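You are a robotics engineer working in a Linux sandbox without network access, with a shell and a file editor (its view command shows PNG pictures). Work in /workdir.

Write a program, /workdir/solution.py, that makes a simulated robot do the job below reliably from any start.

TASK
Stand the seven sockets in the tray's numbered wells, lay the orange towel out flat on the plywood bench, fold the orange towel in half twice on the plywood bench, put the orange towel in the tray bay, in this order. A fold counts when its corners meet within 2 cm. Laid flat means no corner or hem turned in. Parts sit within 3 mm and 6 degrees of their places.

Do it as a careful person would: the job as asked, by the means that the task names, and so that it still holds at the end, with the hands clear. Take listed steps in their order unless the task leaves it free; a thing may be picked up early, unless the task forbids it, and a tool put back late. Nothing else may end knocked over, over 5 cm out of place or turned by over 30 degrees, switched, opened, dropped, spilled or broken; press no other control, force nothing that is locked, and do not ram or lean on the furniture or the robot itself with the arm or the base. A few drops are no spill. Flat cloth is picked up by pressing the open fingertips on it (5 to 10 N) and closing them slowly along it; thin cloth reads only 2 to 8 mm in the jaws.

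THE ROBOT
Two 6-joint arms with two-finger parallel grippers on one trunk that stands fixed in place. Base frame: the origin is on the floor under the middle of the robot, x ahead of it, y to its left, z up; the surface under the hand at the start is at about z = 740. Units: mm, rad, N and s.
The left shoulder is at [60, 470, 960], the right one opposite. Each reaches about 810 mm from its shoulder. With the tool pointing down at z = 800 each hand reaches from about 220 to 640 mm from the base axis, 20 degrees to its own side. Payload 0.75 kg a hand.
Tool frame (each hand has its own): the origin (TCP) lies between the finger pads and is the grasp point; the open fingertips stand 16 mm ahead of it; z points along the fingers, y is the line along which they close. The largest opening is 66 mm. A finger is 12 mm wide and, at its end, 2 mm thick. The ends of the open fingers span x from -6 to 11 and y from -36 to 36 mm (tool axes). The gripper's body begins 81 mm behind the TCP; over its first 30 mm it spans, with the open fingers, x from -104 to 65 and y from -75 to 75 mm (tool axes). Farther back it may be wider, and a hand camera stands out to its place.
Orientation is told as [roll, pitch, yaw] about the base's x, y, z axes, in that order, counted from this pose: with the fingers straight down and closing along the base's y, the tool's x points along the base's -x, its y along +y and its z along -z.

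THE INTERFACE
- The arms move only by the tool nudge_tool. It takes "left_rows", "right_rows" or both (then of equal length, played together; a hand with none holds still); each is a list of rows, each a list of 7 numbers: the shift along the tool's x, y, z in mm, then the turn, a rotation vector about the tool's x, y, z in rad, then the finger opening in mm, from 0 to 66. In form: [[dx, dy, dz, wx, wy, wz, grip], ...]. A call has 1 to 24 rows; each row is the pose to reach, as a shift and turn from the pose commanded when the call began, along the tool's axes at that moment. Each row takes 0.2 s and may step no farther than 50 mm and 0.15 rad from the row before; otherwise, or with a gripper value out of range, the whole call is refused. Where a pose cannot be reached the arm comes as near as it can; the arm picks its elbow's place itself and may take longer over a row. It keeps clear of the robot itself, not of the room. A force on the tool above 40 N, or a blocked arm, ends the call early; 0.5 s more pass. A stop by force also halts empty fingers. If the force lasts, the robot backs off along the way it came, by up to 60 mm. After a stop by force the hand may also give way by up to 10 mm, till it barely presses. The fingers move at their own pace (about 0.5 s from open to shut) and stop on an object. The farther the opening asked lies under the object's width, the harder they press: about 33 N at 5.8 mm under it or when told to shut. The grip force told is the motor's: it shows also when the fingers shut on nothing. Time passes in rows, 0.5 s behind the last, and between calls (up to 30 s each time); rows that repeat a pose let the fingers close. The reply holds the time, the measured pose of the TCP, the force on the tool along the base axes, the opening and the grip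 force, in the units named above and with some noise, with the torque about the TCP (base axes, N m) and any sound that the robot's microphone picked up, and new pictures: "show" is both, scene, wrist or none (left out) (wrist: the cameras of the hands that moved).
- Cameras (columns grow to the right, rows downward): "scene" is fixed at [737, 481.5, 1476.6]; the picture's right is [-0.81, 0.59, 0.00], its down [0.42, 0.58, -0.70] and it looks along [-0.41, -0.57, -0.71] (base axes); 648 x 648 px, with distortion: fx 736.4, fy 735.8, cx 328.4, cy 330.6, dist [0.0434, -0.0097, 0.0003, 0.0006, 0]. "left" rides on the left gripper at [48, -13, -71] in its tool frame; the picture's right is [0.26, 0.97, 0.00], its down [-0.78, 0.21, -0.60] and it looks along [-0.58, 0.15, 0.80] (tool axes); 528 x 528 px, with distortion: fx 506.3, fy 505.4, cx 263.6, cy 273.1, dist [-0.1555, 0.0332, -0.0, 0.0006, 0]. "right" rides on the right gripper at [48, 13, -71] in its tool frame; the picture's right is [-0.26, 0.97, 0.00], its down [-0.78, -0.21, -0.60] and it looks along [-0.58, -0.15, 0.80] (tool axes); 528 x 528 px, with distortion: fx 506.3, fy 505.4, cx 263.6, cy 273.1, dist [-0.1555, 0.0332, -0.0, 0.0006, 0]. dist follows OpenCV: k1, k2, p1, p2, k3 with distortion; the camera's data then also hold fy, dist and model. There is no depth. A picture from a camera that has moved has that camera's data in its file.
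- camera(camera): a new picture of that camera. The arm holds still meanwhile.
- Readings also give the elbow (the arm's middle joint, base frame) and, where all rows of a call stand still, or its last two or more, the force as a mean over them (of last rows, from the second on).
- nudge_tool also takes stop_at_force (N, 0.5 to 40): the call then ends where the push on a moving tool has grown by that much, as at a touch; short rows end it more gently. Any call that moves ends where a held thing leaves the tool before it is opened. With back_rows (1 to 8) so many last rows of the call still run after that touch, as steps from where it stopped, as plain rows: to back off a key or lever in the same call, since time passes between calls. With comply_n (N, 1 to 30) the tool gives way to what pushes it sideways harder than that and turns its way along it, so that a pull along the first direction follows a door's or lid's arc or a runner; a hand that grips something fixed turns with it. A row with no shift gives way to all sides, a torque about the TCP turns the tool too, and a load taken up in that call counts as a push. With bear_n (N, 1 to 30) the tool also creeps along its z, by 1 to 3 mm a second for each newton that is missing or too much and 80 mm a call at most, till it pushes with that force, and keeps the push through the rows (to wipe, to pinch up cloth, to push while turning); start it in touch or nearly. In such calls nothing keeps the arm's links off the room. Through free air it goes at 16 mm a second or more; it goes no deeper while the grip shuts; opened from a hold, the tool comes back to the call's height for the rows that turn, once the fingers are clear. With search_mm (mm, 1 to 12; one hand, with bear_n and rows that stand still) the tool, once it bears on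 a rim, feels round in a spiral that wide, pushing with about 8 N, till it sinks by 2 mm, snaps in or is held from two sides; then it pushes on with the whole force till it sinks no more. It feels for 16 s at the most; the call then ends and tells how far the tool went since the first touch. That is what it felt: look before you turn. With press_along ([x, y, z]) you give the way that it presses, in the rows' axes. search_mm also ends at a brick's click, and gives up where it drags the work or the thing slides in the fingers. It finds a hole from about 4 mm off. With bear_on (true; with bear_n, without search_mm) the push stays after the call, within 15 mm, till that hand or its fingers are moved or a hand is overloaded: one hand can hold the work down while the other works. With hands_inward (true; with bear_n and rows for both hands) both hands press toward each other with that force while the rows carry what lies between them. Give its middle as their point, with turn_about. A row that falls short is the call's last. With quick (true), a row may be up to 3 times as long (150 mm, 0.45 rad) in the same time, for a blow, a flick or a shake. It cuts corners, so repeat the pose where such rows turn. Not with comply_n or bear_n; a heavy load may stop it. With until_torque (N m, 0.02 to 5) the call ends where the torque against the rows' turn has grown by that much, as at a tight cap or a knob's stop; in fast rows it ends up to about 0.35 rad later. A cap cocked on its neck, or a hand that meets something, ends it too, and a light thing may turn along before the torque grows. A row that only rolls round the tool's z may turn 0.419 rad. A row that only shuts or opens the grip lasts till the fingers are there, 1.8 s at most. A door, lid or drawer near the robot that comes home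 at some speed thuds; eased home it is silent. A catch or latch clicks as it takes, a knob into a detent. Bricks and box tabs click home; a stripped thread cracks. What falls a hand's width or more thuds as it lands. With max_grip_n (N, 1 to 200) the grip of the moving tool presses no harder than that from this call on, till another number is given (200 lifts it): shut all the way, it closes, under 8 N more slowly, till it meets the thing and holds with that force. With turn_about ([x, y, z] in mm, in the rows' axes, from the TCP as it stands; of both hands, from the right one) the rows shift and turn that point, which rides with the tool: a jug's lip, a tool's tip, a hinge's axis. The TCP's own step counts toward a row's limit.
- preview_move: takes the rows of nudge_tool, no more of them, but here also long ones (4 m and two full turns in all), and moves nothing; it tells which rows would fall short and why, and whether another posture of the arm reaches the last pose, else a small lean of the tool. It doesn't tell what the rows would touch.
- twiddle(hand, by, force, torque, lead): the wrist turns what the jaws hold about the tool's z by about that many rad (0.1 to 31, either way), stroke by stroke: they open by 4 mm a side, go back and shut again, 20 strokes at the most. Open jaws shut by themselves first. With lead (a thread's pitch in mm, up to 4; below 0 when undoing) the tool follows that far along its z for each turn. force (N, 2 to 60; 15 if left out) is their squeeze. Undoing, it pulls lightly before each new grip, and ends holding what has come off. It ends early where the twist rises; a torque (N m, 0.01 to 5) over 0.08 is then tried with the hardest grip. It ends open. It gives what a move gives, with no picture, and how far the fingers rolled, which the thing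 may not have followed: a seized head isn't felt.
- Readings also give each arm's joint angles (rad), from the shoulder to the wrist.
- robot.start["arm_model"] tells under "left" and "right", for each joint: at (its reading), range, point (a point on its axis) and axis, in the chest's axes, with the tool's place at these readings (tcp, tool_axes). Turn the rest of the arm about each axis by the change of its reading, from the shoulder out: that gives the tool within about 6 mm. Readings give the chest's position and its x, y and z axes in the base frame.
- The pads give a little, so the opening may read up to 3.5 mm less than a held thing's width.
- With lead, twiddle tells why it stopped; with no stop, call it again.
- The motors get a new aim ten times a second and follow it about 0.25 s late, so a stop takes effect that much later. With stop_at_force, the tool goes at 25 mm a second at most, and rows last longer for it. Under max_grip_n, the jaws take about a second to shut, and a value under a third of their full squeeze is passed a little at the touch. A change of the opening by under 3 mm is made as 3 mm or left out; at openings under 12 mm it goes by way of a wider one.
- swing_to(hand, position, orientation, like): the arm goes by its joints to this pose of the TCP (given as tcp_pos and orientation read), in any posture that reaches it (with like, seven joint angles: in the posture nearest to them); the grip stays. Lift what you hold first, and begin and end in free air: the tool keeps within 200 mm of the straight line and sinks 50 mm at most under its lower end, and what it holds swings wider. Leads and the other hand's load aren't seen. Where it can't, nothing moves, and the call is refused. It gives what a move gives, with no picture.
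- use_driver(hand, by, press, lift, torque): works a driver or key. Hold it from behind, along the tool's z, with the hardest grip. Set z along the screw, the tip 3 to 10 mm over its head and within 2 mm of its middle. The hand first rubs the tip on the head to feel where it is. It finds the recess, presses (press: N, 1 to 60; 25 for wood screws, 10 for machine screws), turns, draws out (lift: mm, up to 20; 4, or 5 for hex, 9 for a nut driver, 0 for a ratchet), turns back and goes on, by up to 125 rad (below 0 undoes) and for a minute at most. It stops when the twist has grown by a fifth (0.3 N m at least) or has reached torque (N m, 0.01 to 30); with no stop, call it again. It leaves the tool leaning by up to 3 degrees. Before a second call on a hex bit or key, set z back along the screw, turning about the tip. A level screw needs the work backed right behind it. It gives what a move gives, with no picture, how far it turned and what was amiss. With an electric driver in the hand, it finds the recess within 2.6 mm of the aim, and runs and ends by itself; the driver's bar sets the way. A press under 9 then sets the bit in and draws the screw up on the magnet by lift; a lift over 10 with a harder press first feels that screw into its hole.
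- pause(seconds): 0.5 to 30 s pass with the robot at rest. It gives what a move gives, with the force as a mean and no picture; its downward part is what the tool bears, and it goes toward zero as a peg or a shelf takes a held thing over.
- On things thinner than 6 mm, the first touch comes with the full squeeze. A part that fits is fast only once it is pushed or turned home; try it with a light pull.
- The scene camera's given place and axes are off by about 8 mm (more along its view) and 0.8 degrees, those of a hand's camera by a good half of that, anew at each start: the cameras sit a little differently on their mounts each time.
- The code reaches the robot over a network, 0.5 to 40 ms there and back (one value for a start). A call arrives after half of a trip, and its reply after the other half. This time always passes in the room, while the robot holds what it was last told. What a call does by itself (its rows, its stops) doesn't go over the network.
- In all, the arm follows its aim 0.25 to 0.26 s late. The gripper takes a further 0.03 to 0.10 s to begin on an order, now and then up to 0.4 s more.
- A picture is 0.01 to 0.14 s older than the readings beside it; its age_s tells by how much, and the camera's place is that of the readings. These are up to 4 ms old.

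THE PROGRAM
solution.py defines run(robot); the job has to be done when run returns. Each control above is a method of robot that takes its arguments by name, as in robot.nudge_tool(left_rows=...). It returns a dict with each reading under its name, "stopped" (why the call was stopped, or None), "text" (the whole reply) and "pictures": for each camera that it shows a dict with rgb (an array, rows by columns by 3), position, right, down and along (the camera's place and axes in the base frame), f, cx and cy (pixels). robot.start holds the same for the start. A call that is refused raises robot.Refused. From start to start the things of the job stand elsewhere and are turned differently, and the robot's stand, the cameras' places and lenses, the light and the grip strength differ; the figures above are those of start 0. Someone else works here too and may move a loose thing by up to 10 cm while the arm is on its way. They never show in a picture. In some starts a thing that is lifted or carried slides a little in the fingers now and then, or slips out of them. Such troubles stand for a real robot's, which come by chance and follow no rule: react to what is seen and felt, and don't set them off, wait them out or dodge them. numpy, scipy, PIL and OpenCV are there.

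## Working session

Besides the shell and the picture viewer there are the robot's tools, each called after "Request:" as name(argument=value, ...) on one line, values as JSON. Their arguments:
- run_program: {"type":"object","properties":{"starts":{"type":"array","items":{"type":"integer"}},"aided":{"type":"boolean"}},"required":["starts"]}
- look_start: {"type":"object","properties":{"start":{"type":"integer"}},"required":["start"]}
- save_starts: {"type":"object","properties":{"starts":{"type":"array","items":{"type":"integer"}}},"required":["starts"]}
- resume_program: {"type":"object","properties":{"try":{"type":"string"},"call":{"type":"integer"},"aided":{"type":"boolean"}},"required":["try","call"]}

Start 0 reads:
t: 0.0
left_tcp_pos: [318.3, 153.6, 1031.2]
left_orientation: [0.014, 0.009, -0.004]
left_ft_force: [-0.1, -0.7, 0.0]
left_torque: [0.01, -0.06, 0.0]
left_finger_gap: 66.0
left_grasp_force: 0.1
left_joint angles: [0.887, 0.18, 0.0, 1.436, 0.0, 1.543, 0.883]
left_elbow: [130.9, 383.1, 1244.9]
right_tcp_pos: [373.8, -184.2, 1007.1]
right_orientation: [-0.01, 0.012, 0.003]
right_ft_force: [0.1, -0.1, 1.2]
right_torque: [-0.03, -0.03, 0.01]
right_finger_gap: 66.0
right_grasp_force: 0.0
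right_joint angles: [0.738, 0.241, 0.0, 1.431, 0.0, 1.485, 0.735]
right_elbow: [156.1, -382.8, 1237.0]
chest position: [-0.0, 0.1, 960.0]
chest axes: [[1.0, 0.0, 0.0], [0.0, 1.0, 0.0], [0.0, 0.0, 1.0]]
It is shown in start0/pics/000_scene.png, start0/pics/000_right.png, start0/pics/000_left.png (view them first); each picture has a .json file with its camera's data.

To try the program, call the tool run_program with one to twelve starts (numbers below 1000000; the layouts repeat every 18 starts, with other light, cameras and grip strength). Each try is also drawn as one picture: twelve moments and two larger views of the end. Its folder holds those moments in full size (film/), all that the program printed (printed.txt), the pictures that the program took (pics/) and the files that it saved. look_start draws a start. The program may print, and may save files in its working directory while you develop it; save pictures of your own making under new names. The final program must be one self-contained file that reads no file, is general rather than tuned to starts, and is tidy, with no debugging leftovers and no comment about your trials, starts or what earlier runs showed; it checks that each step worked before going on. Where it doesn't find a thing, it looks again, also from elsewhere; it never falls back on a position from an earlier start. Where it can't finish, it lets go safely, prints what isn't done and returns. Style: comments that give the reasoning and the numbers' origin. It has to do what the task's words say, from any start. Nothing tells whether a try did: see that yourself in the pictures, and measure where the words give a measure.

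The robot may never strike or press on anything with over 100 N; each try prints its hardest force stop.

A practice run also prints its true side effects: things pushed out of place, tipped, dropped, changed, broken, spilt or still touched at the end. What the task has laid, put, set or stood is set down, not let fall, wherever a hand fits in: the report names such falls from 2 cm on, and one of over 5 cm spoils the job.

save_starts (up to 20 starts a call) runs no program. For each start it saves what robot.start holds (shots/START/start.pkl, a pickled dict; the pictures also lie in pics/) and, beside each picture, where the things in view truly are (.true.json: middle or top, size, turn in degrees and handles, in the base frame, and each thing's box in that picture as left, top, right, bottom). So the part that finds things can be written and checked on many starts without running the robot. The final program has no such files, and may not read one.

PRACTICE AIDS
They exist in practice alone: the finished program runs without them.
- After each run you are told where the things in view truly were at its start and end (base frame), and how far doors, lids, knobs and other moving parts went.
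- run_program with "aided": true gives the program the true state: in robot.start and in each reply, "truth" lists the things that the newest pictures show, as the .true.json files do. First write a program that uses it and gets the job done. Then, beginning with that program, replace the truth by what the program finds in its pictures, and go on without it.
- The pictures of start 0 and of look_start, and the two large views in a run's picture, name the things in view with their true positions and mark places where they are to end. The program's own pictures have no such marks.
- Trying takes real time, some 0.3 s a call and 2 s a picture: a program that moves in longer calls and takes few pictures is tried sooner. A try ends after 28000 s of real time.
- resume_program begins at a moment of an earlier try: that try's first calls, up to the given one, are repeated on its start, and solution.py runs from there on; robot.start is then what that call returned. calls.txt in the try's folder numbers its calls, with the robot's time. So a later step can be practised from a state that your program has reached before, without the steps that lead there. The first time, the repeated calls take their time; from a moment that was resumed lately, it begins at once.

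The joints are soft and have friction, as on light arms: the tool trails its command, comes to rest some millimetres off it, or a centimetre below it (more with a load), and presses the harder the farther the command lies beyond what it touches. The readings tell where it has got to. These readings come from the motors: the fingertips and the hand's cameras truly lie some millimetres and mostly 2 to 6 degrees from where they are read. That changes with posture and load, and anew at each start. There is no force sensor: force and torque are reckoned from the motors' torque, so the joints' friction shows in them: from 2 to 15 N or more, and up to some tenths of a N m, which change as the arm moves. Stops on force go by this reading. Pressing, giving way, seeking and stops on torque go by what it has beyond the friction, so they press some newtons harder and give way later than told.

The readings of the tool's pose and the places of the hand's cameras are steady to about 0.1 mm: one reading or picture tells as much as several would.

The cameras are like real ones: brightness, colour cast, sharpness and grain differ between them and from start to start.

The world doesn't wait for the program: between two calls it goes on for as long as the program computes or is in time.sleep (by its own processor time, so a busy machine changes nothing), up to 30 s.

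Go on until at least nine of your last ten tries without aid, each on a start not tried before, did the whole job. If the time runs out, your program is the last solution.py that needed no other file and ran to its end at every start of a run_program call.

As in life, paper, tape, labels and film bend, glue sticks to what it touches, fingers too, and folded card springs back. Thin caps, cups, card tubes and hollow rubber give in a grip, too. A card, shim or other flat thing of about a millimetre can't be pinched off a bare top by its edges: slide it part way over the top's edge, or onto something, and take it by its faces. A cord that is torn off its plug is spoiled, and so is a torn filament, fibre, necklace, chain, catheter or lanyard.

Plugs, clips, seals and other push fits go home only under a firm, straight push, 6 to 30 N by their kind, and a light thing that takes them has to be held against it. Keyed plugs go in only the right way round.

```bash
cd /workdir; ls -laR . | head -50; nproc; free -g; python3 -c "import cv2, numpy, scipy; print(cv2.__version__, numpy.__version__, scipy.__version__)"; cat start0/pics/*.json
```

```text
.:
total 16
drwxr-xr-x  4 agent agent 4096 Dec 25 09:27 .
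drwxr-xr-x 22 root  root  4096 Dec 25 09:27 ..
drwxr-xr-x  2 agent agent 4096 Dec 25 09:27 pics
drwxr-xr-x  3 agent agent 4096 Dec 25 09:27 start0

./pics:
total 8
drwxr-xr-x 2 agent agent 4096 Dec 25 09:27 .
drwxr-xr-x 4 agent agent 4096 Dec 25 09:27 ..

./start0:
total 12
drwxr-xr-x 3 agent agent 4096 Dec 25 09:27 .
drwxr-xr-x 4 agent agent 4096 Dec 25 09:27 ..
drwxr-xr-x 2 agent agent 4096 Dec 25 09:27 pics

./start0/pics:
total 1400
drwxr-xr-x 2 agent agent   4096 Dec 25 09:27 .
drwxr-xr-x 3 agent agent   4096 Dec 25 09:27 ..
-rw-r--r-- 1 agent agent    270 Jan  1  1970 000_left.json
-rw-r--r-- 1 agent agent 426735 Jan  1  1970 000_left.png
-rw-r--r-- 1 agent agent    273 Jan  1  1970 000_right.json
-rw-r--r-- 1 agent agent 301402 Jan  1  1970 000_right.png
-rw-r--r-- 1 agent agent    273 Jan  1  1970 000_scene.json
-rw-r--r-- 1 agent agent 676303 Jan  1  1970 000_scene.png
2
               total        used        free      shared  buff/cache   available
Mem:               3           0           3           0           0           3
Swap:              0           0           0
4.12.0 2.3.5 1.16.1
{"position": [271.8, 140.2, 1102.4], "right": [-0.2532, 0.9672, 0.016], "down": [0.782, 0.1949, 0.5922], "along": [0.5696, 0.1623, -0.8057], "f": 506.3, "cx": 263.6, "cy": 273.1, "fy": 505.4, "dist": [-0.1555, 0.0332, -0.0, 0.0006, 0], "model": "radial", "age_s": 0.035}{"position": [325.6, -170.9, 1078.3], "right": [0.2523, 0.9675, -0.0129], "down": [0.7834, -0.1964, 0.5897], "along": [0.568, -0.1589, -0.8075], "f": 506.3, "cx": 263.6, "cy": 273.1, "fy": 505.4, "dist": [-0.1555, 0.0332, -0.0, 0.0006, 0], "model": "radial", "age_s": 0.03}{"position": [737.0, 481.5, 1476.6], "right": [-0.8099, 0.5866, 0.0], "down": [0.4168, 0.5755, -0.7036], "along": [-0.4127, -0.5698, -0.7106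], "f": 736.4, "cx": 328.4, "cy": 330.6, "fy": 735.8, "dist": [0.0434, -0.0097, 0.0003, 0.0006, 0], "model": "radial", "age_s": 0.05}
```

View /workdir/start0/pics/000_scene.png

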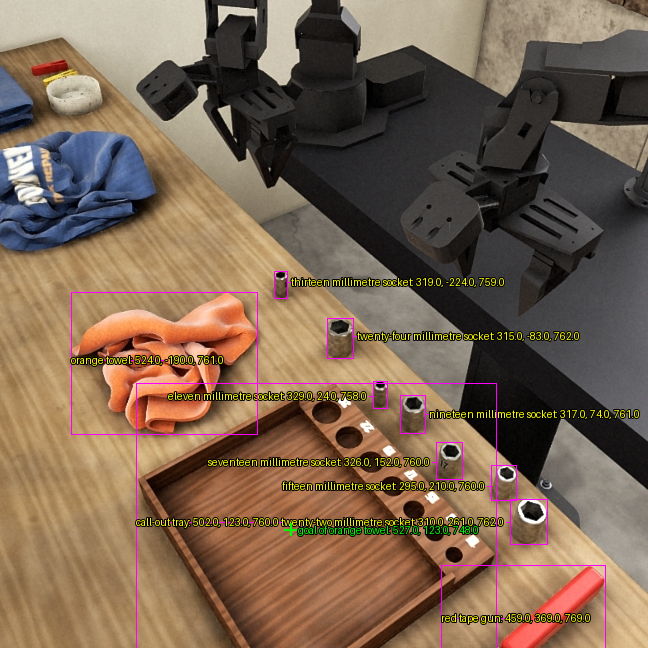

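View /workdir/start0/pics/000_left.png

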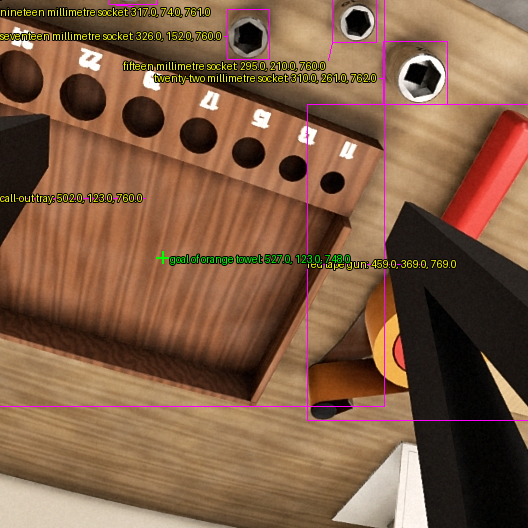

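View /workdir/start0/pics/000_right.png

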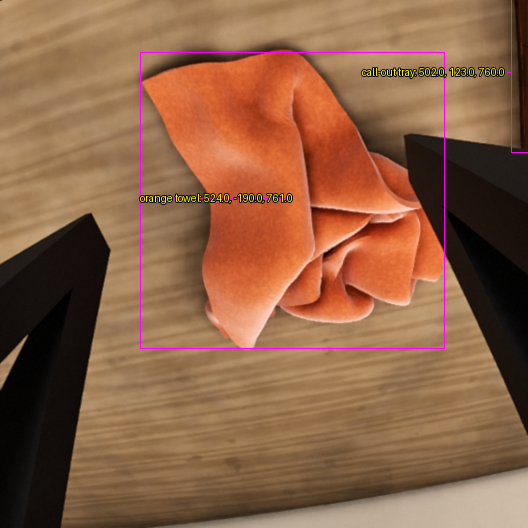

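Request:
save_starts(starts=[0,1,2,3,4,5,6,7,8,9,10,11,12,13,14,15,16,17])

```text
shots/0: start.pkl, pics/000_scene.true.json, pics/000_right.true.json, pics/000_left.true.json
shots/1: start.pkl, pics/000_scene.true.json, pics/000_right.true.json, pics/000_left.true.json
shots/2: start.pkl, pics/000_scene.true.json, pics/000_right.true.json, pics/000_left.true.json
shots/3: start.pkl, pics/000_scene.true.json, pics/000_right.true.json, pics/000_left.true.json
shots/4: start.pkl, pics/000_scene.true.json, pics/000_right.true.json, pics/000_left.true.json
shots/5: start.pkl, pics/000_scene.true.json, pics/000_right.true.json, pics/000_left.true.json
shots/6: start.pkl, pics/000_scene.true.json, pics/000_right.true.json, pics/000_left.true.json
shots/7: start.pkl, pics/000_scene.true.json, pics/000_right.true.json, pics/000_left.true.json
shots/8: start.pkl, pics/000_scene.true.json, pics/000_right.true.json, pics/000_left.true.json
shots/9: start.pkl, pics/000_scene.true.json, pics/000_right.true.json, pics/000_left.true.json
shots/10: start.pkl, pics/000_scene.true.json, pics/000_right.true.json, pics/000_left.true.json
shots/11: start.pkl, pics/000_scene.true.json, pics/000_right.true.json, pics/000_left.true.json
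shots/12: start.pkl, pics/000_scene.true.json, pics/000_right.true.json, pics/000_left.true.json
shots/13: start.pkl, pics/000_scene.true.json, pics/000_right.true.json, pics/000_left.true.json
shots/14: start.pkl, pics/000_scene.true.json, pics/000_right.true.json, pics/000_left.true.json
shots/15: start.pkl, pics/000_scene.true.json, pics/000_right.true.json, pics/000_left.true.json
shots/16: start.pkl, pics/000_scene.true.json, pics/000_right.true.json, pics/000_left.true.json
shots/17: start.pkl, pics/000_scene.true.json, pics/000_right.true.json, pics/000_left.true.json
```

```bash
cd /workdir; ls -R shots/0; cat shots/0/pics/000_scene.true.json; echo; python3 -c "
import pickle
s=pickle.load(open('shots/0/start.pkl','rb'))
for k,v in s.items():
    if k=='pictures':
        for c,p in v.items(): print(c,{a:(b if a!='rgb' else b.shape) for a,b in p.items()})
    else: print(k,':',v)
"
python3 -c "
from PIL import Image
import glob
for g in range(2):
    W=Image.new('RGB',(648*3,648*3))
    for i in range(9):
        W.paste(Image.open(f'shots/{g*9+i}/pics/000_scene.png'),((i%3)*648,(i//3)*648))
    W.save(f'/tmp/m{g}.png')
"
```

```text
shots/0:
pics
start.pkl

shots/0/pics:
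000_left.json
000_left.png
000_left.true.json
000_right.json
000_right.png
000_right.true.json
000_scene.json
000_scene.png
000_scene.true.json
{"time_s": 0.0, "things": [{"name": "eleven millimetre socket", "centre": [329.0, 24.0, 758.0], "size": [16.0, 17.0, 37.0], "yaw": -109.0, "tilt": 0, "foot_top_z": [740.0, 777.0], "box": [373, 381, 387, 408]}, {"name": "thirteen millimetre socket", "centre": [319.0, -224.0, 759.0], "size": [19.0, 19.0, 38.0], "yaw": -147.0, "tilt": 0, "foot_top_z": [740.0, 778.0], "box": [274, 271, 287, 298]}, {"name": "fifteen millimetre socket", "centre": [295.0, 210.0, 760.0], "size": [22.0, 22.0, 39.0], "yaw": -49.0, "tilt": 0, "foot_top_z": [740.0, 779.0], "box": [491, 465, 516, 500]}, {"name": "seventeen millimetre socket", "centre": [326.0, 152.0, 760.0], "size": [25.0, 25.0, 40.0], "yaw": 106.0, "tilt": 0, "foot_top_z": [740.0, 780.0], "box": [436, 442, 462, 479]}, {"name": "nineteen millimetre socket", "centre": [317.0, 74.0, 761.0], "size": [28.0, 28.0, 42.0], "yaw": 0.0, "tilt": 0, "foot_top_z": [740.0, 782.0], "box": [400, 395, 425, 433]}, {"name": "twenty-two millimetre socket", "centre": [310.0, 261.0, 762.0], "size": [31.0, 32.0, 43.0], "yaw": -85.0, "tilt": 0, "foot_top_z": [740.0, 783.0], "box": [510, 499, 547, 544]}, {"name": "twenty-four millimetre socket", "centre": [315.0, -83.0, 762.0], "size": [35.0, 35.0, 45.0], "yaw": 14.0, "tilt": 0, "foot_top_z": [740.0, 785.0], "box": [327, 318, 353, 358]}, {"name": "orange towel", "centre": [524.0, -190.0, 761.0], "corners": [[385.0, -269.0, 743.0], [617.0, -289.0, 743.0], [591.0, -103.0, 752.0], [395.0, -169.0, 744.0]], "top_z": 808.0, "own_corners": [[568.0, -199.0, 743.0], [568.0, -84.0, 743.0], [385.0, -269.0, 743.0], [617.0, -289.0, 743.0]], "lies_open": 0.27, "box": [71, 292, 257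, 434]}, {"name": "plywood bench", "top": [600.0, -40.0, 740.0], "size": [2390.0, 670.0], "yaw": 90.0}, {"name": "tray bay", "top": [527.0, 123.0, 748.0], "size": [274.0, 203.0], "yaw": -90.0}, {"name": "call-out tray", "centre": [502.0, 123.0, 760.0], "size": [290.0, 270.0, 40.0], "yaw": -90.0, "tilt": 0, "foot_top_z": [740.0, 780.0], "box": [136, 383, 496, 665]}, {"name": "red tape gun", "centre": [459.0, 369.0, 769.0], "size": [307.0, 125.0, 58.0], "yaw": 2.0, "tilt": 0, "foot_top_z": [740.0, 798.0], "handles": [[366.0, 348.0, 769.0]], "box": [441, 565, 605, 666]}]}
stopped : None
text : t: 0.0
left_tcp_pos: [318.3, 153.6, 1031.2]
left_orientation: [0.014, 0.009, -0.004]
left_ft_force: [-0.1, -0.7, 0.0]
left_torque: [0.01, -0.06, 0.0]
left_finger_gap: 66.0
left_grasp_force: 0.1
left_joint angles: [0.887, 0.18, 0.0, 1.436, 0.0, 1.543, 0.883]
left_elbow: [130.9, 383.1, 1244.9]
right_tcp_pos: [373.8, -184.2, 1007.1]
right_orientation: [-0.01, 0.012, 0.003]
right_ft_force: [0.1, -0.1, 1.2]
right_torque: [-0.03, -0.03, 0.01]
right_finger_gap: 66.0
right_grasp_force: 0.0
right_joint angles: [0.738, 0.241, 0.0, 1.431, 0.0, 1.485, 0.735]
right_elbow: [156.1, -382.8, 1237.0]
chest position: [-0.0, 0.1, 960.0]
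chest axes: [[1.0, 0.0, 0.0], [0.0, 1.0, 0.0], [0.0, 0.0, 1.0]]
t : 0.0
left_tcp_pos : [318.3, 153.6, 1031.2]
left_orientation : [0.014, 0.009, -0.004]
left_ft_force : [-0.1, -0.7, 0.0]
left_torque : [0.01, -0.06, 0.0]
left_finger_gap : 66.0
left_grasp_force : 0.1
left_joint angles : [0.887, 0.18, 0.0, 1.436, 0.0, 1.543, 0.883]
left_elbow : [130.9, 383.1, 1244.9]
right_tcp_pos : [373.8, -184.2, 1007.1]
right_orientation : [-0.01, 0.012, 0.003]
right_ft_force : [0.1, -0.1, 1.2]
right_torque : [-0.03, -0.03, 0.01]
right_finger_gap : 66.0
right_grasp_force : 0.0
right_joint angles : [0.738, 0.241, 0.0, 1.431, 0.0, 1.485, 0.735]
right_elbow : [156.1, -382.8, 1237.0]
chest position : [-0.0, 0.1, 960.0]
chest axes : [[1.0, 0.0, 0.0], [0.0, 1.0, 0.0], [0.0, 0.0, 1.0]]
scene {'position': array([ 737. ,  481.5, 1476.6]), 'right': array([-0.8099,  0.5866,  0.    ]), 'down': array([ 0.4168,  0.5755, -0.7036]), 'along': array([-0.4127, -0.5698, -0.7106]), 'f': 736.4, 'cx': 328.4, 'cy': 330.6, 'fy': 735.8, 'dist': array([ 0.0434, -0.0097,  0.0003,  0.0006,  0.    ]), 'model': 'radial', 'age_s': 0.05, 'rgb': (648, 648, 3)}
right {'position': array([ 325.6, -170.9, 1078.3]), 'right': array([ 0.2523,  0.9675, -0.0129]), 'down': array([ 0.7834, -0.1964,  0.5897]), 'along': array([ 0.568 , -0.1589, -0.8075]), 'f': 506.3, 'cx': 263.6, 'cy': 273.1, 'fy': 505.4, 'dist': array([-0.1555,  0.0332, -0.    ,  0.0006,  0.    ]), 'model': 'radial', 'age_s': 0.03, 'rgb': (528, 528, 3)}
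left {'position': array([ 271.8,  140.2, 1102.4]), 'right': array([-0.2532,  0.9672,  0.016 ]), 'down': array([0.782 , 0.1949, 0.5922]), 'along': array([ 0.5696,  0.1623, -0.8057]), 'f': 506.3, 'cx': 263.6, 'cy': 273.1, 'fy': 505.4, 'dist': array([-0.1555,  0.0332, -0.    ,  0.0006,  0.    ]), 'model': 'radial', 'age_s': 0.035, 'rgb': (528, 528, 3)}
arm_model : {'left': {'at': [0.88645, 0.17907, 0.0, 1.43658, -0.00052, 1.54252, 0.88226], 'range': [[-3.05433, 3.05433], [-1.81514, 1.22173], [0.0, 0.0], [0.03491, 3.10669], [-3.05433, 3.05433], [-1.8326, 2.19911], [-3.05433, 3.05433]], 'point': [[60.0, 470.0, -48.1], [60.0, 470.0, 0.0], [60.0, 470.0, 0.0], [130.8, 383.2, 284.6], [257.1, 228.4, 275.6], [320.3, 151.0, 271.1], [319.2, 152.4, 166.4]], 'axis': [[0.0, 0.0, -1.0], [0.7748, 0.6322, 0.0], [0.0, 0.0, 0.0], [0.7748, 0.6322, 0.0], [-0.6315, 0.7741, 0.0449], [0.7748, 0.6321, 0.0005], [0.0101, -0.0132, 0.9999]], 'slides': [False, False, False, False, False, False, False], 'tcp': [318.3, 153.6, 71.4], 'tool_axes': [[-1.0, 0.0033, 0.0094], [0.0034, 0.9999, 0.0132], [-0.0093, 0.0132, -0.9999]]}, 'right': {'at': [0.73862, 0.24051, 0.0, 1.43152, 0.00017, 1.48597, 0.73409], 'range': [[-3.05433, 3.05433], [-1.81514, 1.22173], [0.0, 0.0], [0.03491, 3.10669], [-3.05433, 3.05433], [-1.8326, 2.19911], [-3.05433, 3.05433]], 'point': [[60.0, -470.0, -48.0], [60.0, -470.0, 0.0], [60.0, -470.0, 0.0], [155.6, -382.9, 277.2], [302.7, -249.0, 257.0], [376.3, -182.0, 246.8], [375.0, -183.1, 142.1]], 'axis': [[0.0, 0.0, 1.0], [-0.6733, 0.7394, 0.0], [0.0, 0.0, 0.0], [-0.6733, 0.7394, 0.0], [0.7356, 0.6698, -0.1011], [-0.6732, 0.7394, 0.0002], [-0.0123, -0.011, -0.9999]], 'slides': [False, False, False, False, False, False, False], 'tcp': [373.9, -184.2, 47.1], 'tool_axes': [[-0.9999, -0.0036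, 0.0115], [-0.0037, 0.9999, -0.0109], [-0.0115, -0.011, -0.9999]]}}
```

View /tmp/m0.png

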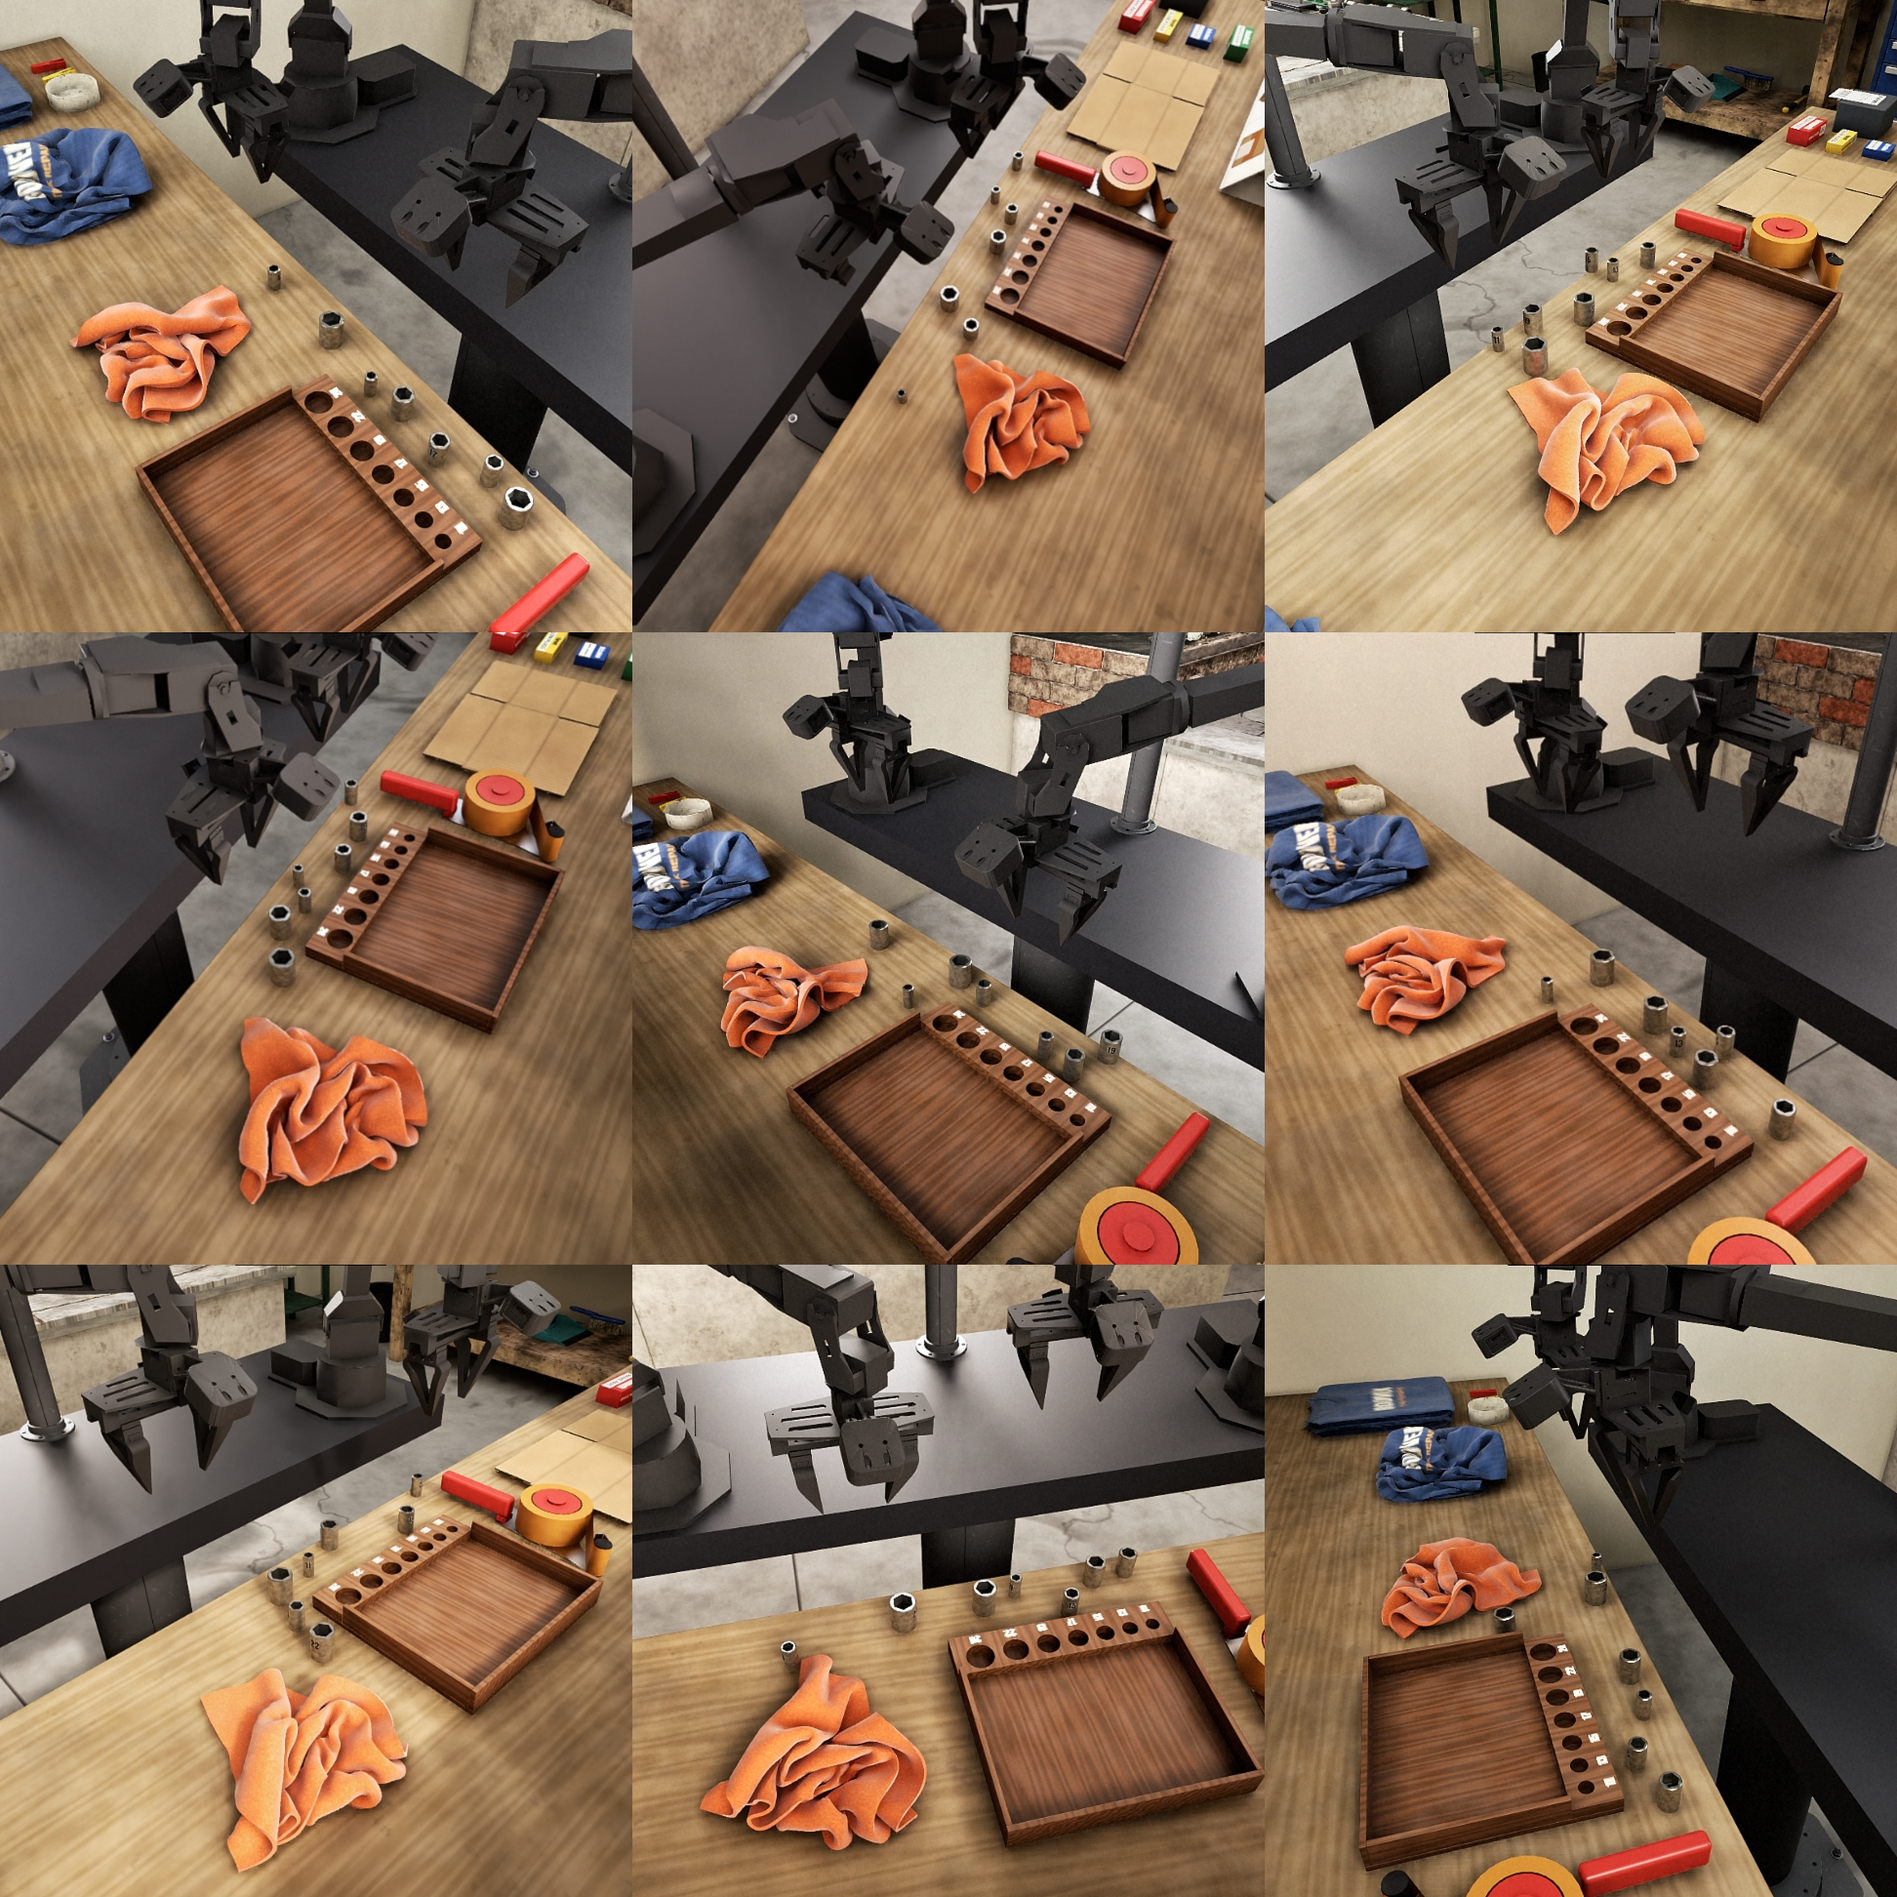

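View /tmp/m1.png

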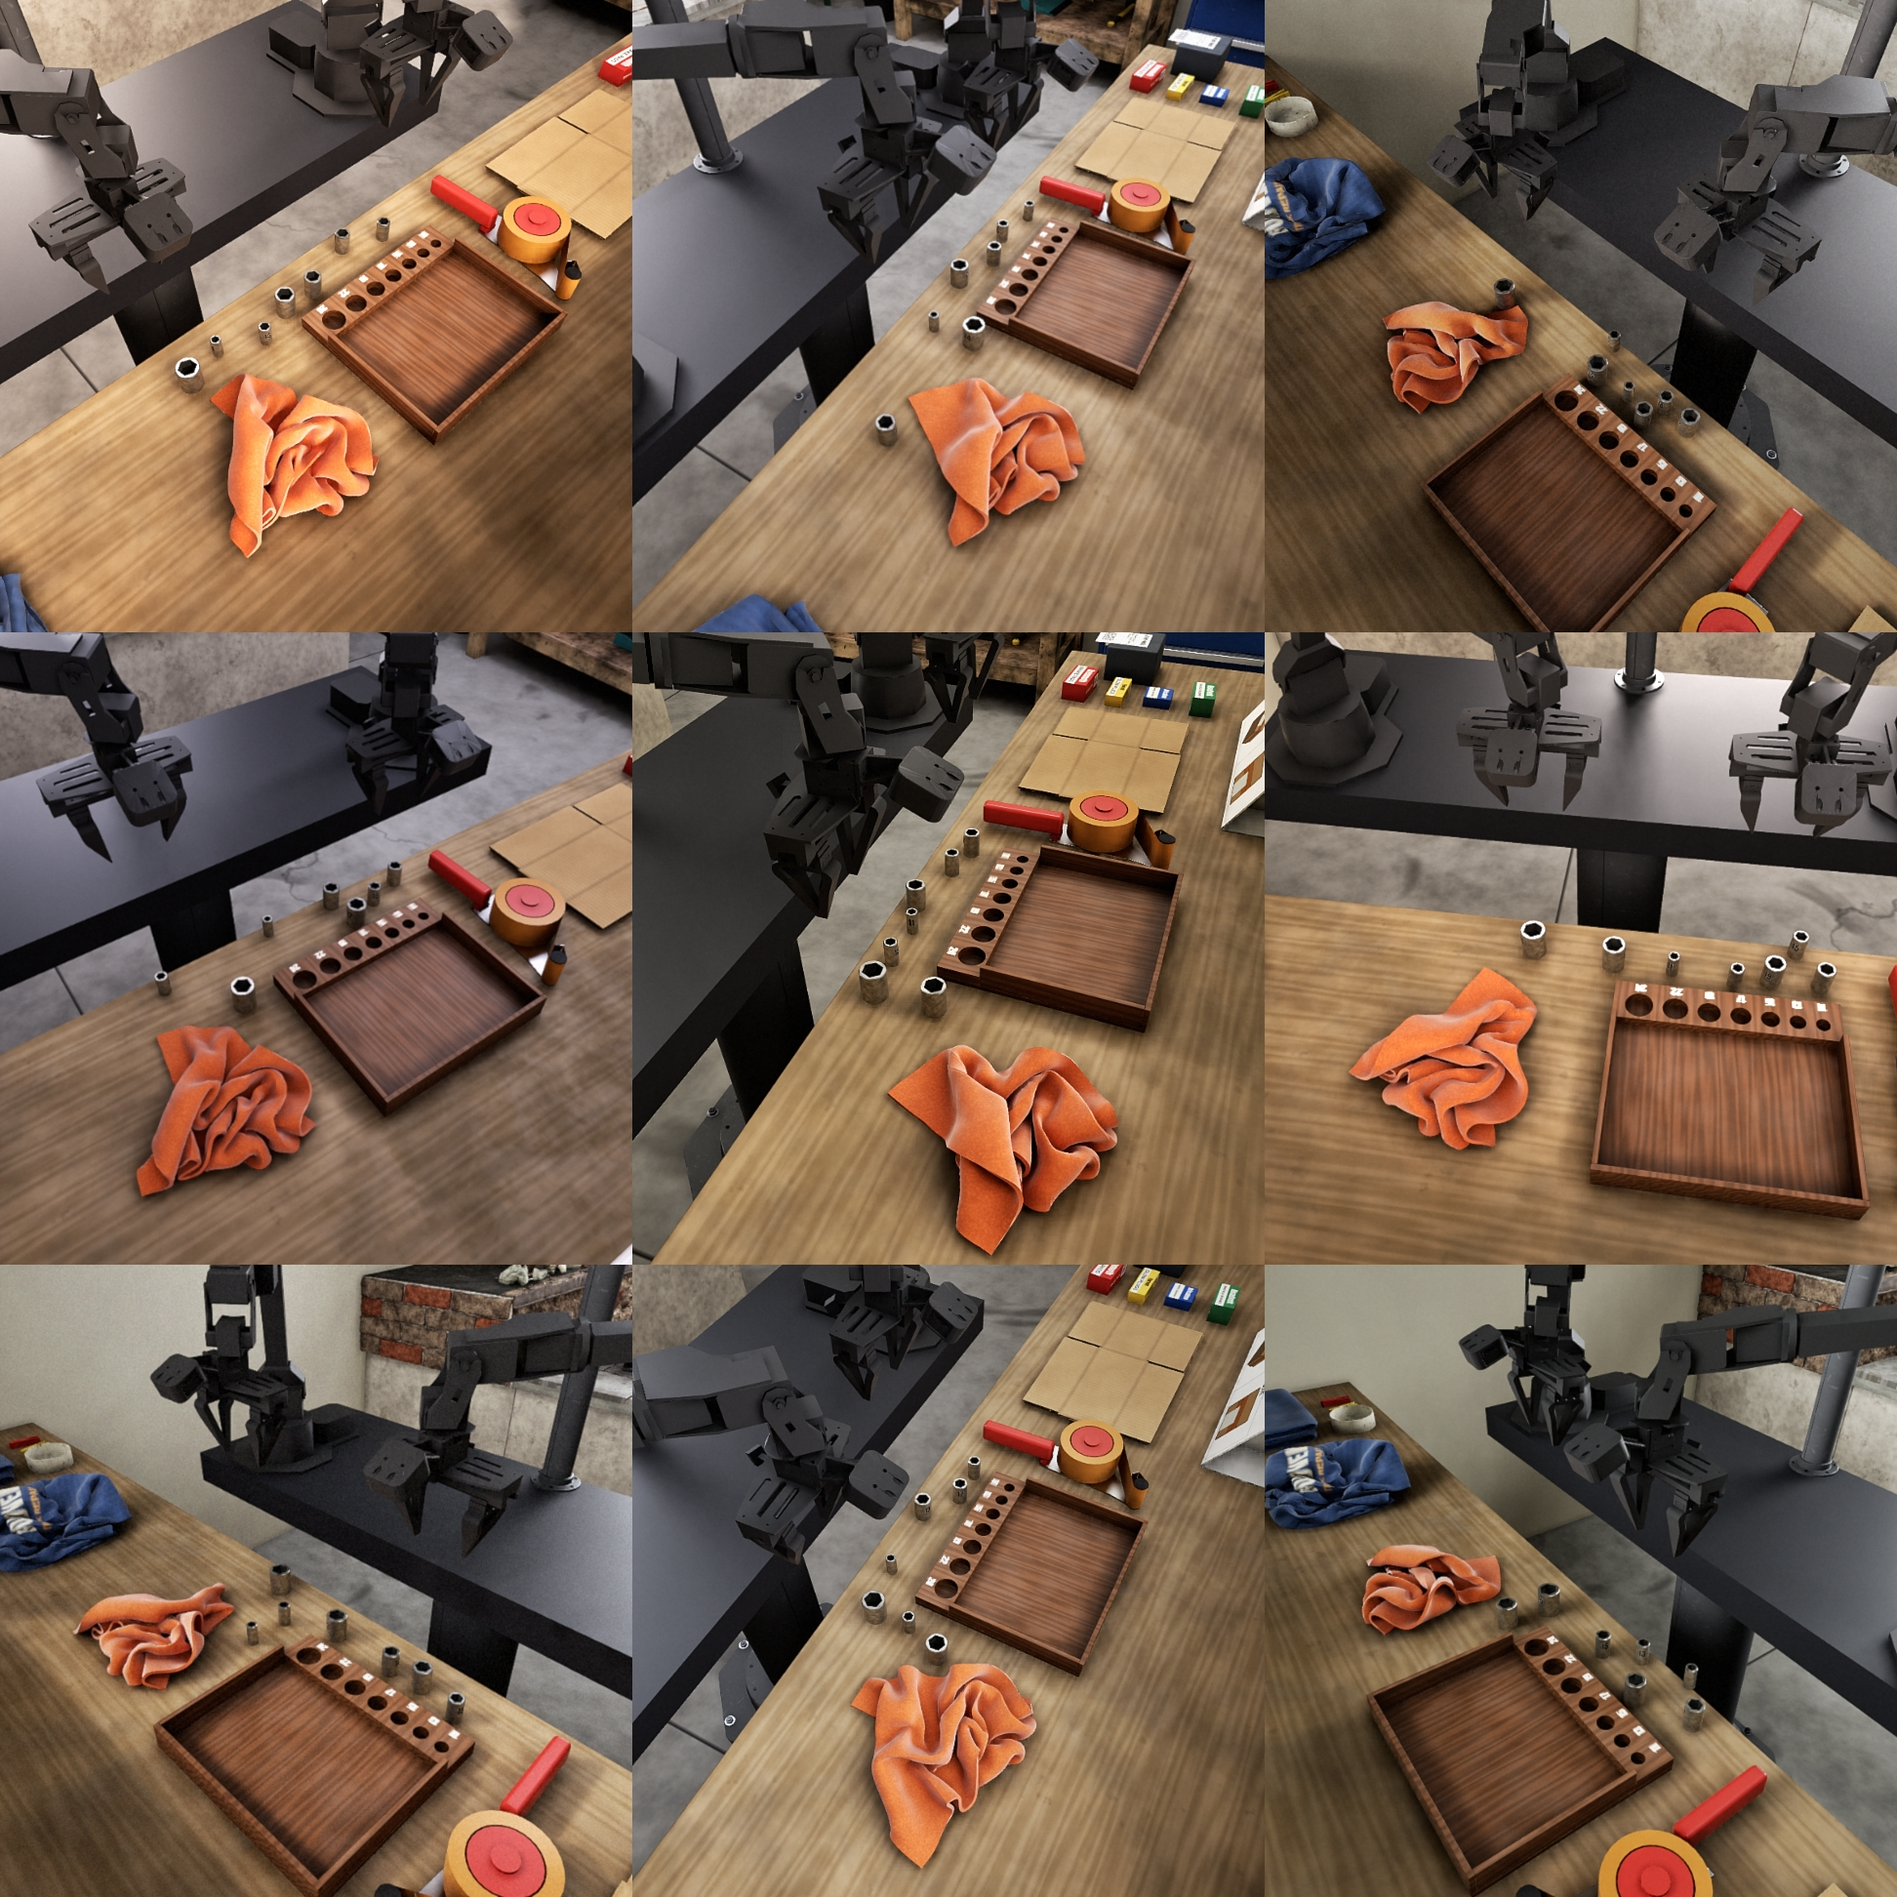

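```bash
cd /workdir; python3 -c "
import json,pickle,numpy as np
for s in range(18):
    T={}
    for c in ['scene','left','right']:
        for t in json.load(open(f'shots/{s}/pics/000_{c}.true.json'))['things']: T[t['name']]=t
    st=pickle.load(open(f'shots/{s}/start.pkl','rb'))
    print('==',s,'cam',st['scene']['position'] if 'scene' in st else st['pictures']['scene']['position'], 'L',st['left_tcp_pos'],'R',st['right_tcp_pos'])
    print('  sock',[(t['centre'][:2]) for n,t in T.items() if 'socket' in n and 'milli' in n])
    t=T['orange towel'];print('  towel',t['centre'],t['own_corners'],t['top_z'],t['lies_open'])
    print('  tray',T['call-out tray']['centre'],T['call-out tray']['yaw'],'bench',T['plywood bench']['top'],T['plywood bench']['size'],T['plywood bench']['yaw'], 'gun',T.get('red tape gun',{}).get('centre'))
    print('  other',[(n,t.get('centre'),t.get('size')) for n,t in T.items() if not('milli' in n or n in('orange towel','call-out tray','plywood bench','red tape gun','tray bay'))])
"

```

```text
== 0 cam [ 737.   481.5 1476.6] L [318.3, 153.6, 1031.2] R [373.8, -184.2, 1007.1]
  sock [[329.0, 24.0], [319.0, -224.0], [295.0, 210.0], [326.0, 152.0], [317.0, 74.0], [310.0, 261.0], [315.0, -83.0]]
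  towel [524.0, -190.0, 761.0] [[568.0, -199.0, 743.0], [568.0, -84.0, 743.0], [385.0, -269.0, 743.0], [617.0, -289.0, 743.0]] 808.0 0.27
  tray [502.0, 123.0, 760.0] -90.0 bench [600.0, -40.0, 740.0] [2390.0, 670.0] 90.0 gun [459.0, 369.0, 769.0]
  other []
== 1 cam [ 540.4 -379.2 1614.4] L [316.0, 158.3, 1074.2] R [270.7, -100.9, 1073.7]
  sock [[325.0, -152.0], [272.0, 320.0], [273.0, 426.0], [322.0, 289.0], [371.0, 16.0], [329.0, 212.0], [307.0, 53.0]]
  towel [518.0, -94.0, 760.0] [[552.0, -121.0, 743.0], [616.0, -29.0, 743.0], [364.0, -40.0, 743.0], [504.0, -233.0, 749.0]] 805.0 0.28
  tray [502.0, 223.0, 760.0] -90.0 bench [600.0, 60.0, 740.0] [2390.0, 670.0] 90.0 gun None
  other []
== 2 cam [ 843.5 -553.3 1335.7] L [390.9, 144.0, 975.7] R [392.5, -140.1, 977.0]
  sock [[325.0, -57.0], [354.0, 191.0], [308.0, 195.0], [377.0, 263.0], [338.0, 6.0], [383.0, 71.0], [395.0, -58.0]]
  towel [556.0, -116.0, 761.0] [[589.0, -135.0, 743.0], [633.0, -26.0, 743.0], [396.0, -119.0, 745.0], [583.0, -251.0, 743.0]] 810.0 0.27
  tray [552.0, 173.0, 760.0] -90.0 bench [650.0, 10.0, 740.0] [2390.0, 670.0] 90.0 gun [509.0, 419.0, 769.0]
  other []
== 3 cam [ 687.4 -534.9 1502.2] L [322.8, 143.2, 1006.6] R [335.7, -106.4, 987.6]
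  sock [[291.0, 93.0], [324.0, 54.0], [271.0, 303.0], [333.0, 156.0], [320.0, 232.0], [316.0, -2.0], [359.0, -68.0]]
  towel [504.0, -214.0, 760.0] [[540.0, -242.0, 743.0], [603.0, -150.0, 743.0], [352.0, -153.0, 743.0], [487.0, -349.0, 749.0]] 801.0 0.28
  tray [502.0, 123.0, 760.0] -90.0 bench [600.0, -40.0, 740.0] [2390.0, 670.0] 90.0 gun [459.0, 369.0, 769.0]
  other []
== 4 cam [ 837.   587.9 1362.6] L [383.4, 245.3, 987.4] R [332.5, -117.6, 1025.2]
  sock [[400.0, 28.0], [331.0, 235.0], [314.0, 100.0], [333.0, 284.0], [271.0, 298.0], [335.0, -128.0], [305.0, 41.0]]
  towel [539.0, -111.0, 763.0] [[574.0, -137.0, 743.0], [617.0, -24.0, 743.0], [381.0, -112.0, 744.0], [555.0, -238.0, 743.0]] 810.0 0.25
  tray [502.0, 223.0, 760.0] -90.0 bench [600.0, 60.0, 740.0] [2390.0, 670.0] 90.0 gun [458.0, 469.0, 769.0]
  other []
== 5 cam [ 786.9  619.9 1332. ] L [311.0, 167.0, 1062.3] R [340.5, -91.3, 1016.4]
  sock [[397.0, -36.0], [324.0, 151.0], [278.0, 187.0], [319.0, 313.0], [333.0, 208.0], [314.0, 96.0], [306.0, -30.0]]
  towel [526.0, -178.0, 762.0] [[566.0, -189.0, 743.0], [585.0, -76.0, 743.0], [380.0, -226.0, 744.0], [587.0, -298.0, 743.0]] 812.0 0.26
  tray [502.0, 173.0, 760.0] -90.0 bench [600.0, 10.0, 740.0] [2390.0, 670.0] 90.0 gun [459.0, 419.0, 769.0]
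  other []
== 6 cam [ 883.5 -404.3 1360. ] L [427.1, 257.2, 1016.1] R [342.9, -81.6, 1011.1]
  sock [[309.0, 125.0], [276.0, 412.0], [382.0, 35.0], [333.0, 316.0], [279.0, 198.0], [443.0, 23.0], [322.0, 60.0]]
  towel [549.0, -105.0, 760.0] [[587.0, -119.0, 743.0], [613.0, -9.0, 743.0], [396.0, -135.0, 744.0], [596.0, -236.0, 743.0]] 805.0 0.26
  tray [502.0, 223.0, 760.0] -90.0 bench [600.0, 60.0, 740.0] [2390.0, 670.0] 90.0 gun [459.0, 469.0, 769.0]
  other []
== 7 cam [ 934.6 -252.5 1510.5] L [286.0, 37.4, 1052.3] R [356.1, -217.0, 1016.7]
  sock [[296.0, -11.0], [345.0, -321.0], [342.0, 53.0], [289.0, 154.0], [296.0, 104.0], [310.0, -58.0], [311.0, -169.0]]
  towel [505.0, -298.0, 760.0] [[544.0, -317.0, 743.0], [581.0, -206.0, 743.0], [344.0, -308.0, 743.0], [519.0, -434.0, 743.0]] 803.0 0.27
  tray [502.0, 23.0, 760.0] -90.0 bench [600.0, -140.0, 740.0] [2390.0, 670.0] 90.0 gun [459.0, 269.0, 769.0]
  other []
== 8 cam [ 515.7  695.7 1361.2] L [323.3, 142.2, 1055.2] R [324.3, -138.8, 1029.4]
  sock [[273.0, -187.0], [301.0, 139.0], [334.0, 213.0], [317.0, 271.0], [297.0, 68.0], [444.0, -63.0], [294.0, -115.0]]
  towel [514.0, -196.0, 758.0] [[562.0, -204.0, 743.0], [588.0, -92.0, 743.0], [367.0, -216.0, 744.0], [551.0, -346.0, 743.0]] 801.0 0.32
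  tray [502.0, 123.0, 760.0] -90.0 bench [600.0, -40.0, 740.0] [2390.0, 670.0] 90.0 gun [459.0, 369.0, 769.0]
  other []
== 9 cam [ 798.7 -290.3 1525.4] L [371.7, 266.7, 1048.2] R [327.4, -130.2, 1007.1]
  sock [[320.0, -47.0], [351.0, 20.0], [319.0, 305.0], [293.0, 234.0], [329.0, 135.0], [328.0, 79.0], [336.0, -106.0]]
  towel [520.0, -82.0, 762.0] [[561.0, -103.0, 743.0], [600.0, 9.0, 743.0], [377.0, -105.0, 744.0], [582.0, -200.0, 743.0]] 809.0 0.25
  tray [502.0, 223.0, 760.0] -90.0 bench [600.0, 60.0, 740.0] [2390.0, 670.0] 90.0 gun [459.0, 469.0, 769.0]
  other []
== 10 cam [ 672.7 -586.7 1452.3] L [344.6, 73.4, 1028.7] R [357.6, -215.3, 1052.8]
  sock [[319.0, -75.0], [319.0, 265.0], [305.0, 184.0], [323.0, 118.0], [372.0, -279.0], [297.0, 41.0], [387.0, -66.0]]
  towel [520.0, -220.0, 760.0] [[554.0, -254.0, 743.0], [607.0, -150.0, 743.0], [361.0, -212.0, 744.0], [531.0, -360.0, 743.0]] 804.0 0.28
  tray [502.0, 123.0, 760.0] -90.0 bench [600.0, -40.0, 740.0] [2390.0, 670.0] 90.0 gun [459.0, 369.0, 769.0]
  other []
== 11 cam [ 770.2  370.7 1557.5] L [320.0, 150.0, 1048.7] R [369.4, -192.4, 976.7]
  sock [[373.0, 64.0], [321.0, -17.0], [348.0, 115.0], [387.0, 107.0], [349.0, 161.0], [382.0, 5.0], [386.0, -213.0]]
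  towel [527.0, -201.0, 762.0] [[557.0, -231.0, 743.0], [619.0, -133.0, 743.0], [378.0, -192.0, 744.0], [561.0, -327.0, 743.0]] 802.0 0.25
  tray [552.0, 123.0, 760.0] -90.0 bench [650.0, -40.0, 740.0] [2390.0, 670.0] 90.0 gun [509.0, 369.0, 769.0]
  other []
== 12 cam [ 898.  -309.5 1490.9] L [371.5, 190.1, 997.2] R [317.4, -154.1, 1038.7]
  sock [[275.0, 27.0], [288.0, -163.0], [314.0, 212.0], [295.0, 272.0], [278.0, 149.0], [335.0, 159.0], [376.0, -77.0]]
  towel [515.0, -183.0, 760.0] [[551.0, -208.0, 743.0], [595.0, -101.0, 743.0], [357.0, -209.0, 744.0], [552.0, -319.0, 743.0]] 803.0 0.27
  tray [502.0, 123.0, 760.0] -90.0 bench [600.0, -40.0, 740.0] [2390.0, 670.0] 90.0 gun [458.0, 369.0, 769.0]
  other [('brown carton right bottom flap', [370.0, 540.0, 744.0], None), ('brown carton right wall', [455.0, 540.0, 744.0], None)]
== 13 cam [ 626.6 -700.9 1411.4] L [332.1, 119.6, 1034.0] R [342.2, -239.4, 1006.2]
  sock [[300.0, 4.0], [299.0, -65.0], [304.0, 152.0], [314.0, 212.0], [284.0, 56.0], [384.0, -125.0], [304.0, -127.0]]
  towel [533.0, -265.0, 762.0] [[567.0, -297.0, 743.0], [624.0, -198.0, 743.0], [384.0, -265.0, 744.0], [549.0, -397.0, 743.0]] 804.0 0.26
  tray [502.0, 73.0, 760.0] -90.0 bench [600.0, -90.0, 740.0] [2390.0, 670.0] 90.0 gun [458.0, 319.0, 769.0]
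  other []
== 14 cam [ 984.7   68.9 1518.1] L [366.1, 199.8, 1002.7] R [341.3, -84.3, 994.8]
  sock [[377.0, 102.0], [387.0, 185.0], [321.0, 271.0], [376.0, 300.0], [375.0, 234.0], [373.0, 20.0], [362.0, -93.0]]
  towel [567.0, -154.0, 761.0] [[597.0, -184.0, 743.0], [659.0, -86.0, 743.0], [406.0, -155.0, 744.0], [588.0, -283.0, 743.0]] 800.0 0.27
  tray [552.0, 173.0, 760.0] -90.0 bench [650.0, 10.0, 740.0] [2390.0, 670.0] 90.0 gun [508.0, 419.0, 769.0]
  other []
== 15 cam [ 847.7  443.4 1342.5] L [334.2, 111.7, 995.3] R [371.6, -189.4, 1026.3]
  sock [[425.0, -139.0], [360.0, -139.0], [337.0, 168.0], [328.0, 52.0], [323.0, 103.0], [325.0, -57.0], [305.0, -210.0]]
  towel [524.0, -251.0, 762.0] [[567.0, -266.0, 743.0], [576.0, -149.0, 743.0], [389.0, -297.0, 743.0], [608.0, -356.0, 743.0]] 807.0 0.23
  tray [502.0, 73.0, 760.0] -90.0 bench [600.0, -90.0, 740.0] [2390.0, 670.0] 90.0 gun [458.0, 319.0, 769.0]
  other []
== 16 cam [ 645.7 -459.3 1579.2] L [275.6, 87.3, 1055.3] R [321.3, -145.9, 1035.2]
  sock [[304.0, 14.0], [381.0, -65.0], [328.0, 258.0], [331.0, 199.0], [292.0, 139.0], [440.0, -87.0], [323.0, -68.0]]
  towel [515.0, -188.0, 758.0] [[561.0, -195.0, 743.0], [587.0, -86.0, 743.0], [370.0, -212.0, 744.0], [558.0, -349.0, 743.0]] 799.0 0.31
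  tray [502.0, 123.0, 760.0] -90.0 bench [600.0, -40.0, 740.0] [2390.0, 670.0] 90.0 gun None
  other []
== 17 cam [ 763.5  627.3 1377.1] L [366.0, 200.6, 1002.3] R [340.8, -86.6, 1021.6]
  sock [[306.0, 227.0], [331.0, 153.0], [369.0, 108.0], [351.0, 281.0], [387.0, 205.0], [451.0, -28.0], [380.0, -19.0]]
  towel [528.0, -179.0, 761.0] [[562.0, -213.0, 743.0], [616.0, -110.0, 743.0], [382.0, -196.0, 744.0], [573.0, -309.0, 743.0]] 801.0 0.26
  tray [552.0, 173.0, 760.0] -90.0 bench [650.0, 10.0, 740.0] [2390.0, 670.0] 90.0 gun [509.0, 419.0, 769.0]
  other []
```

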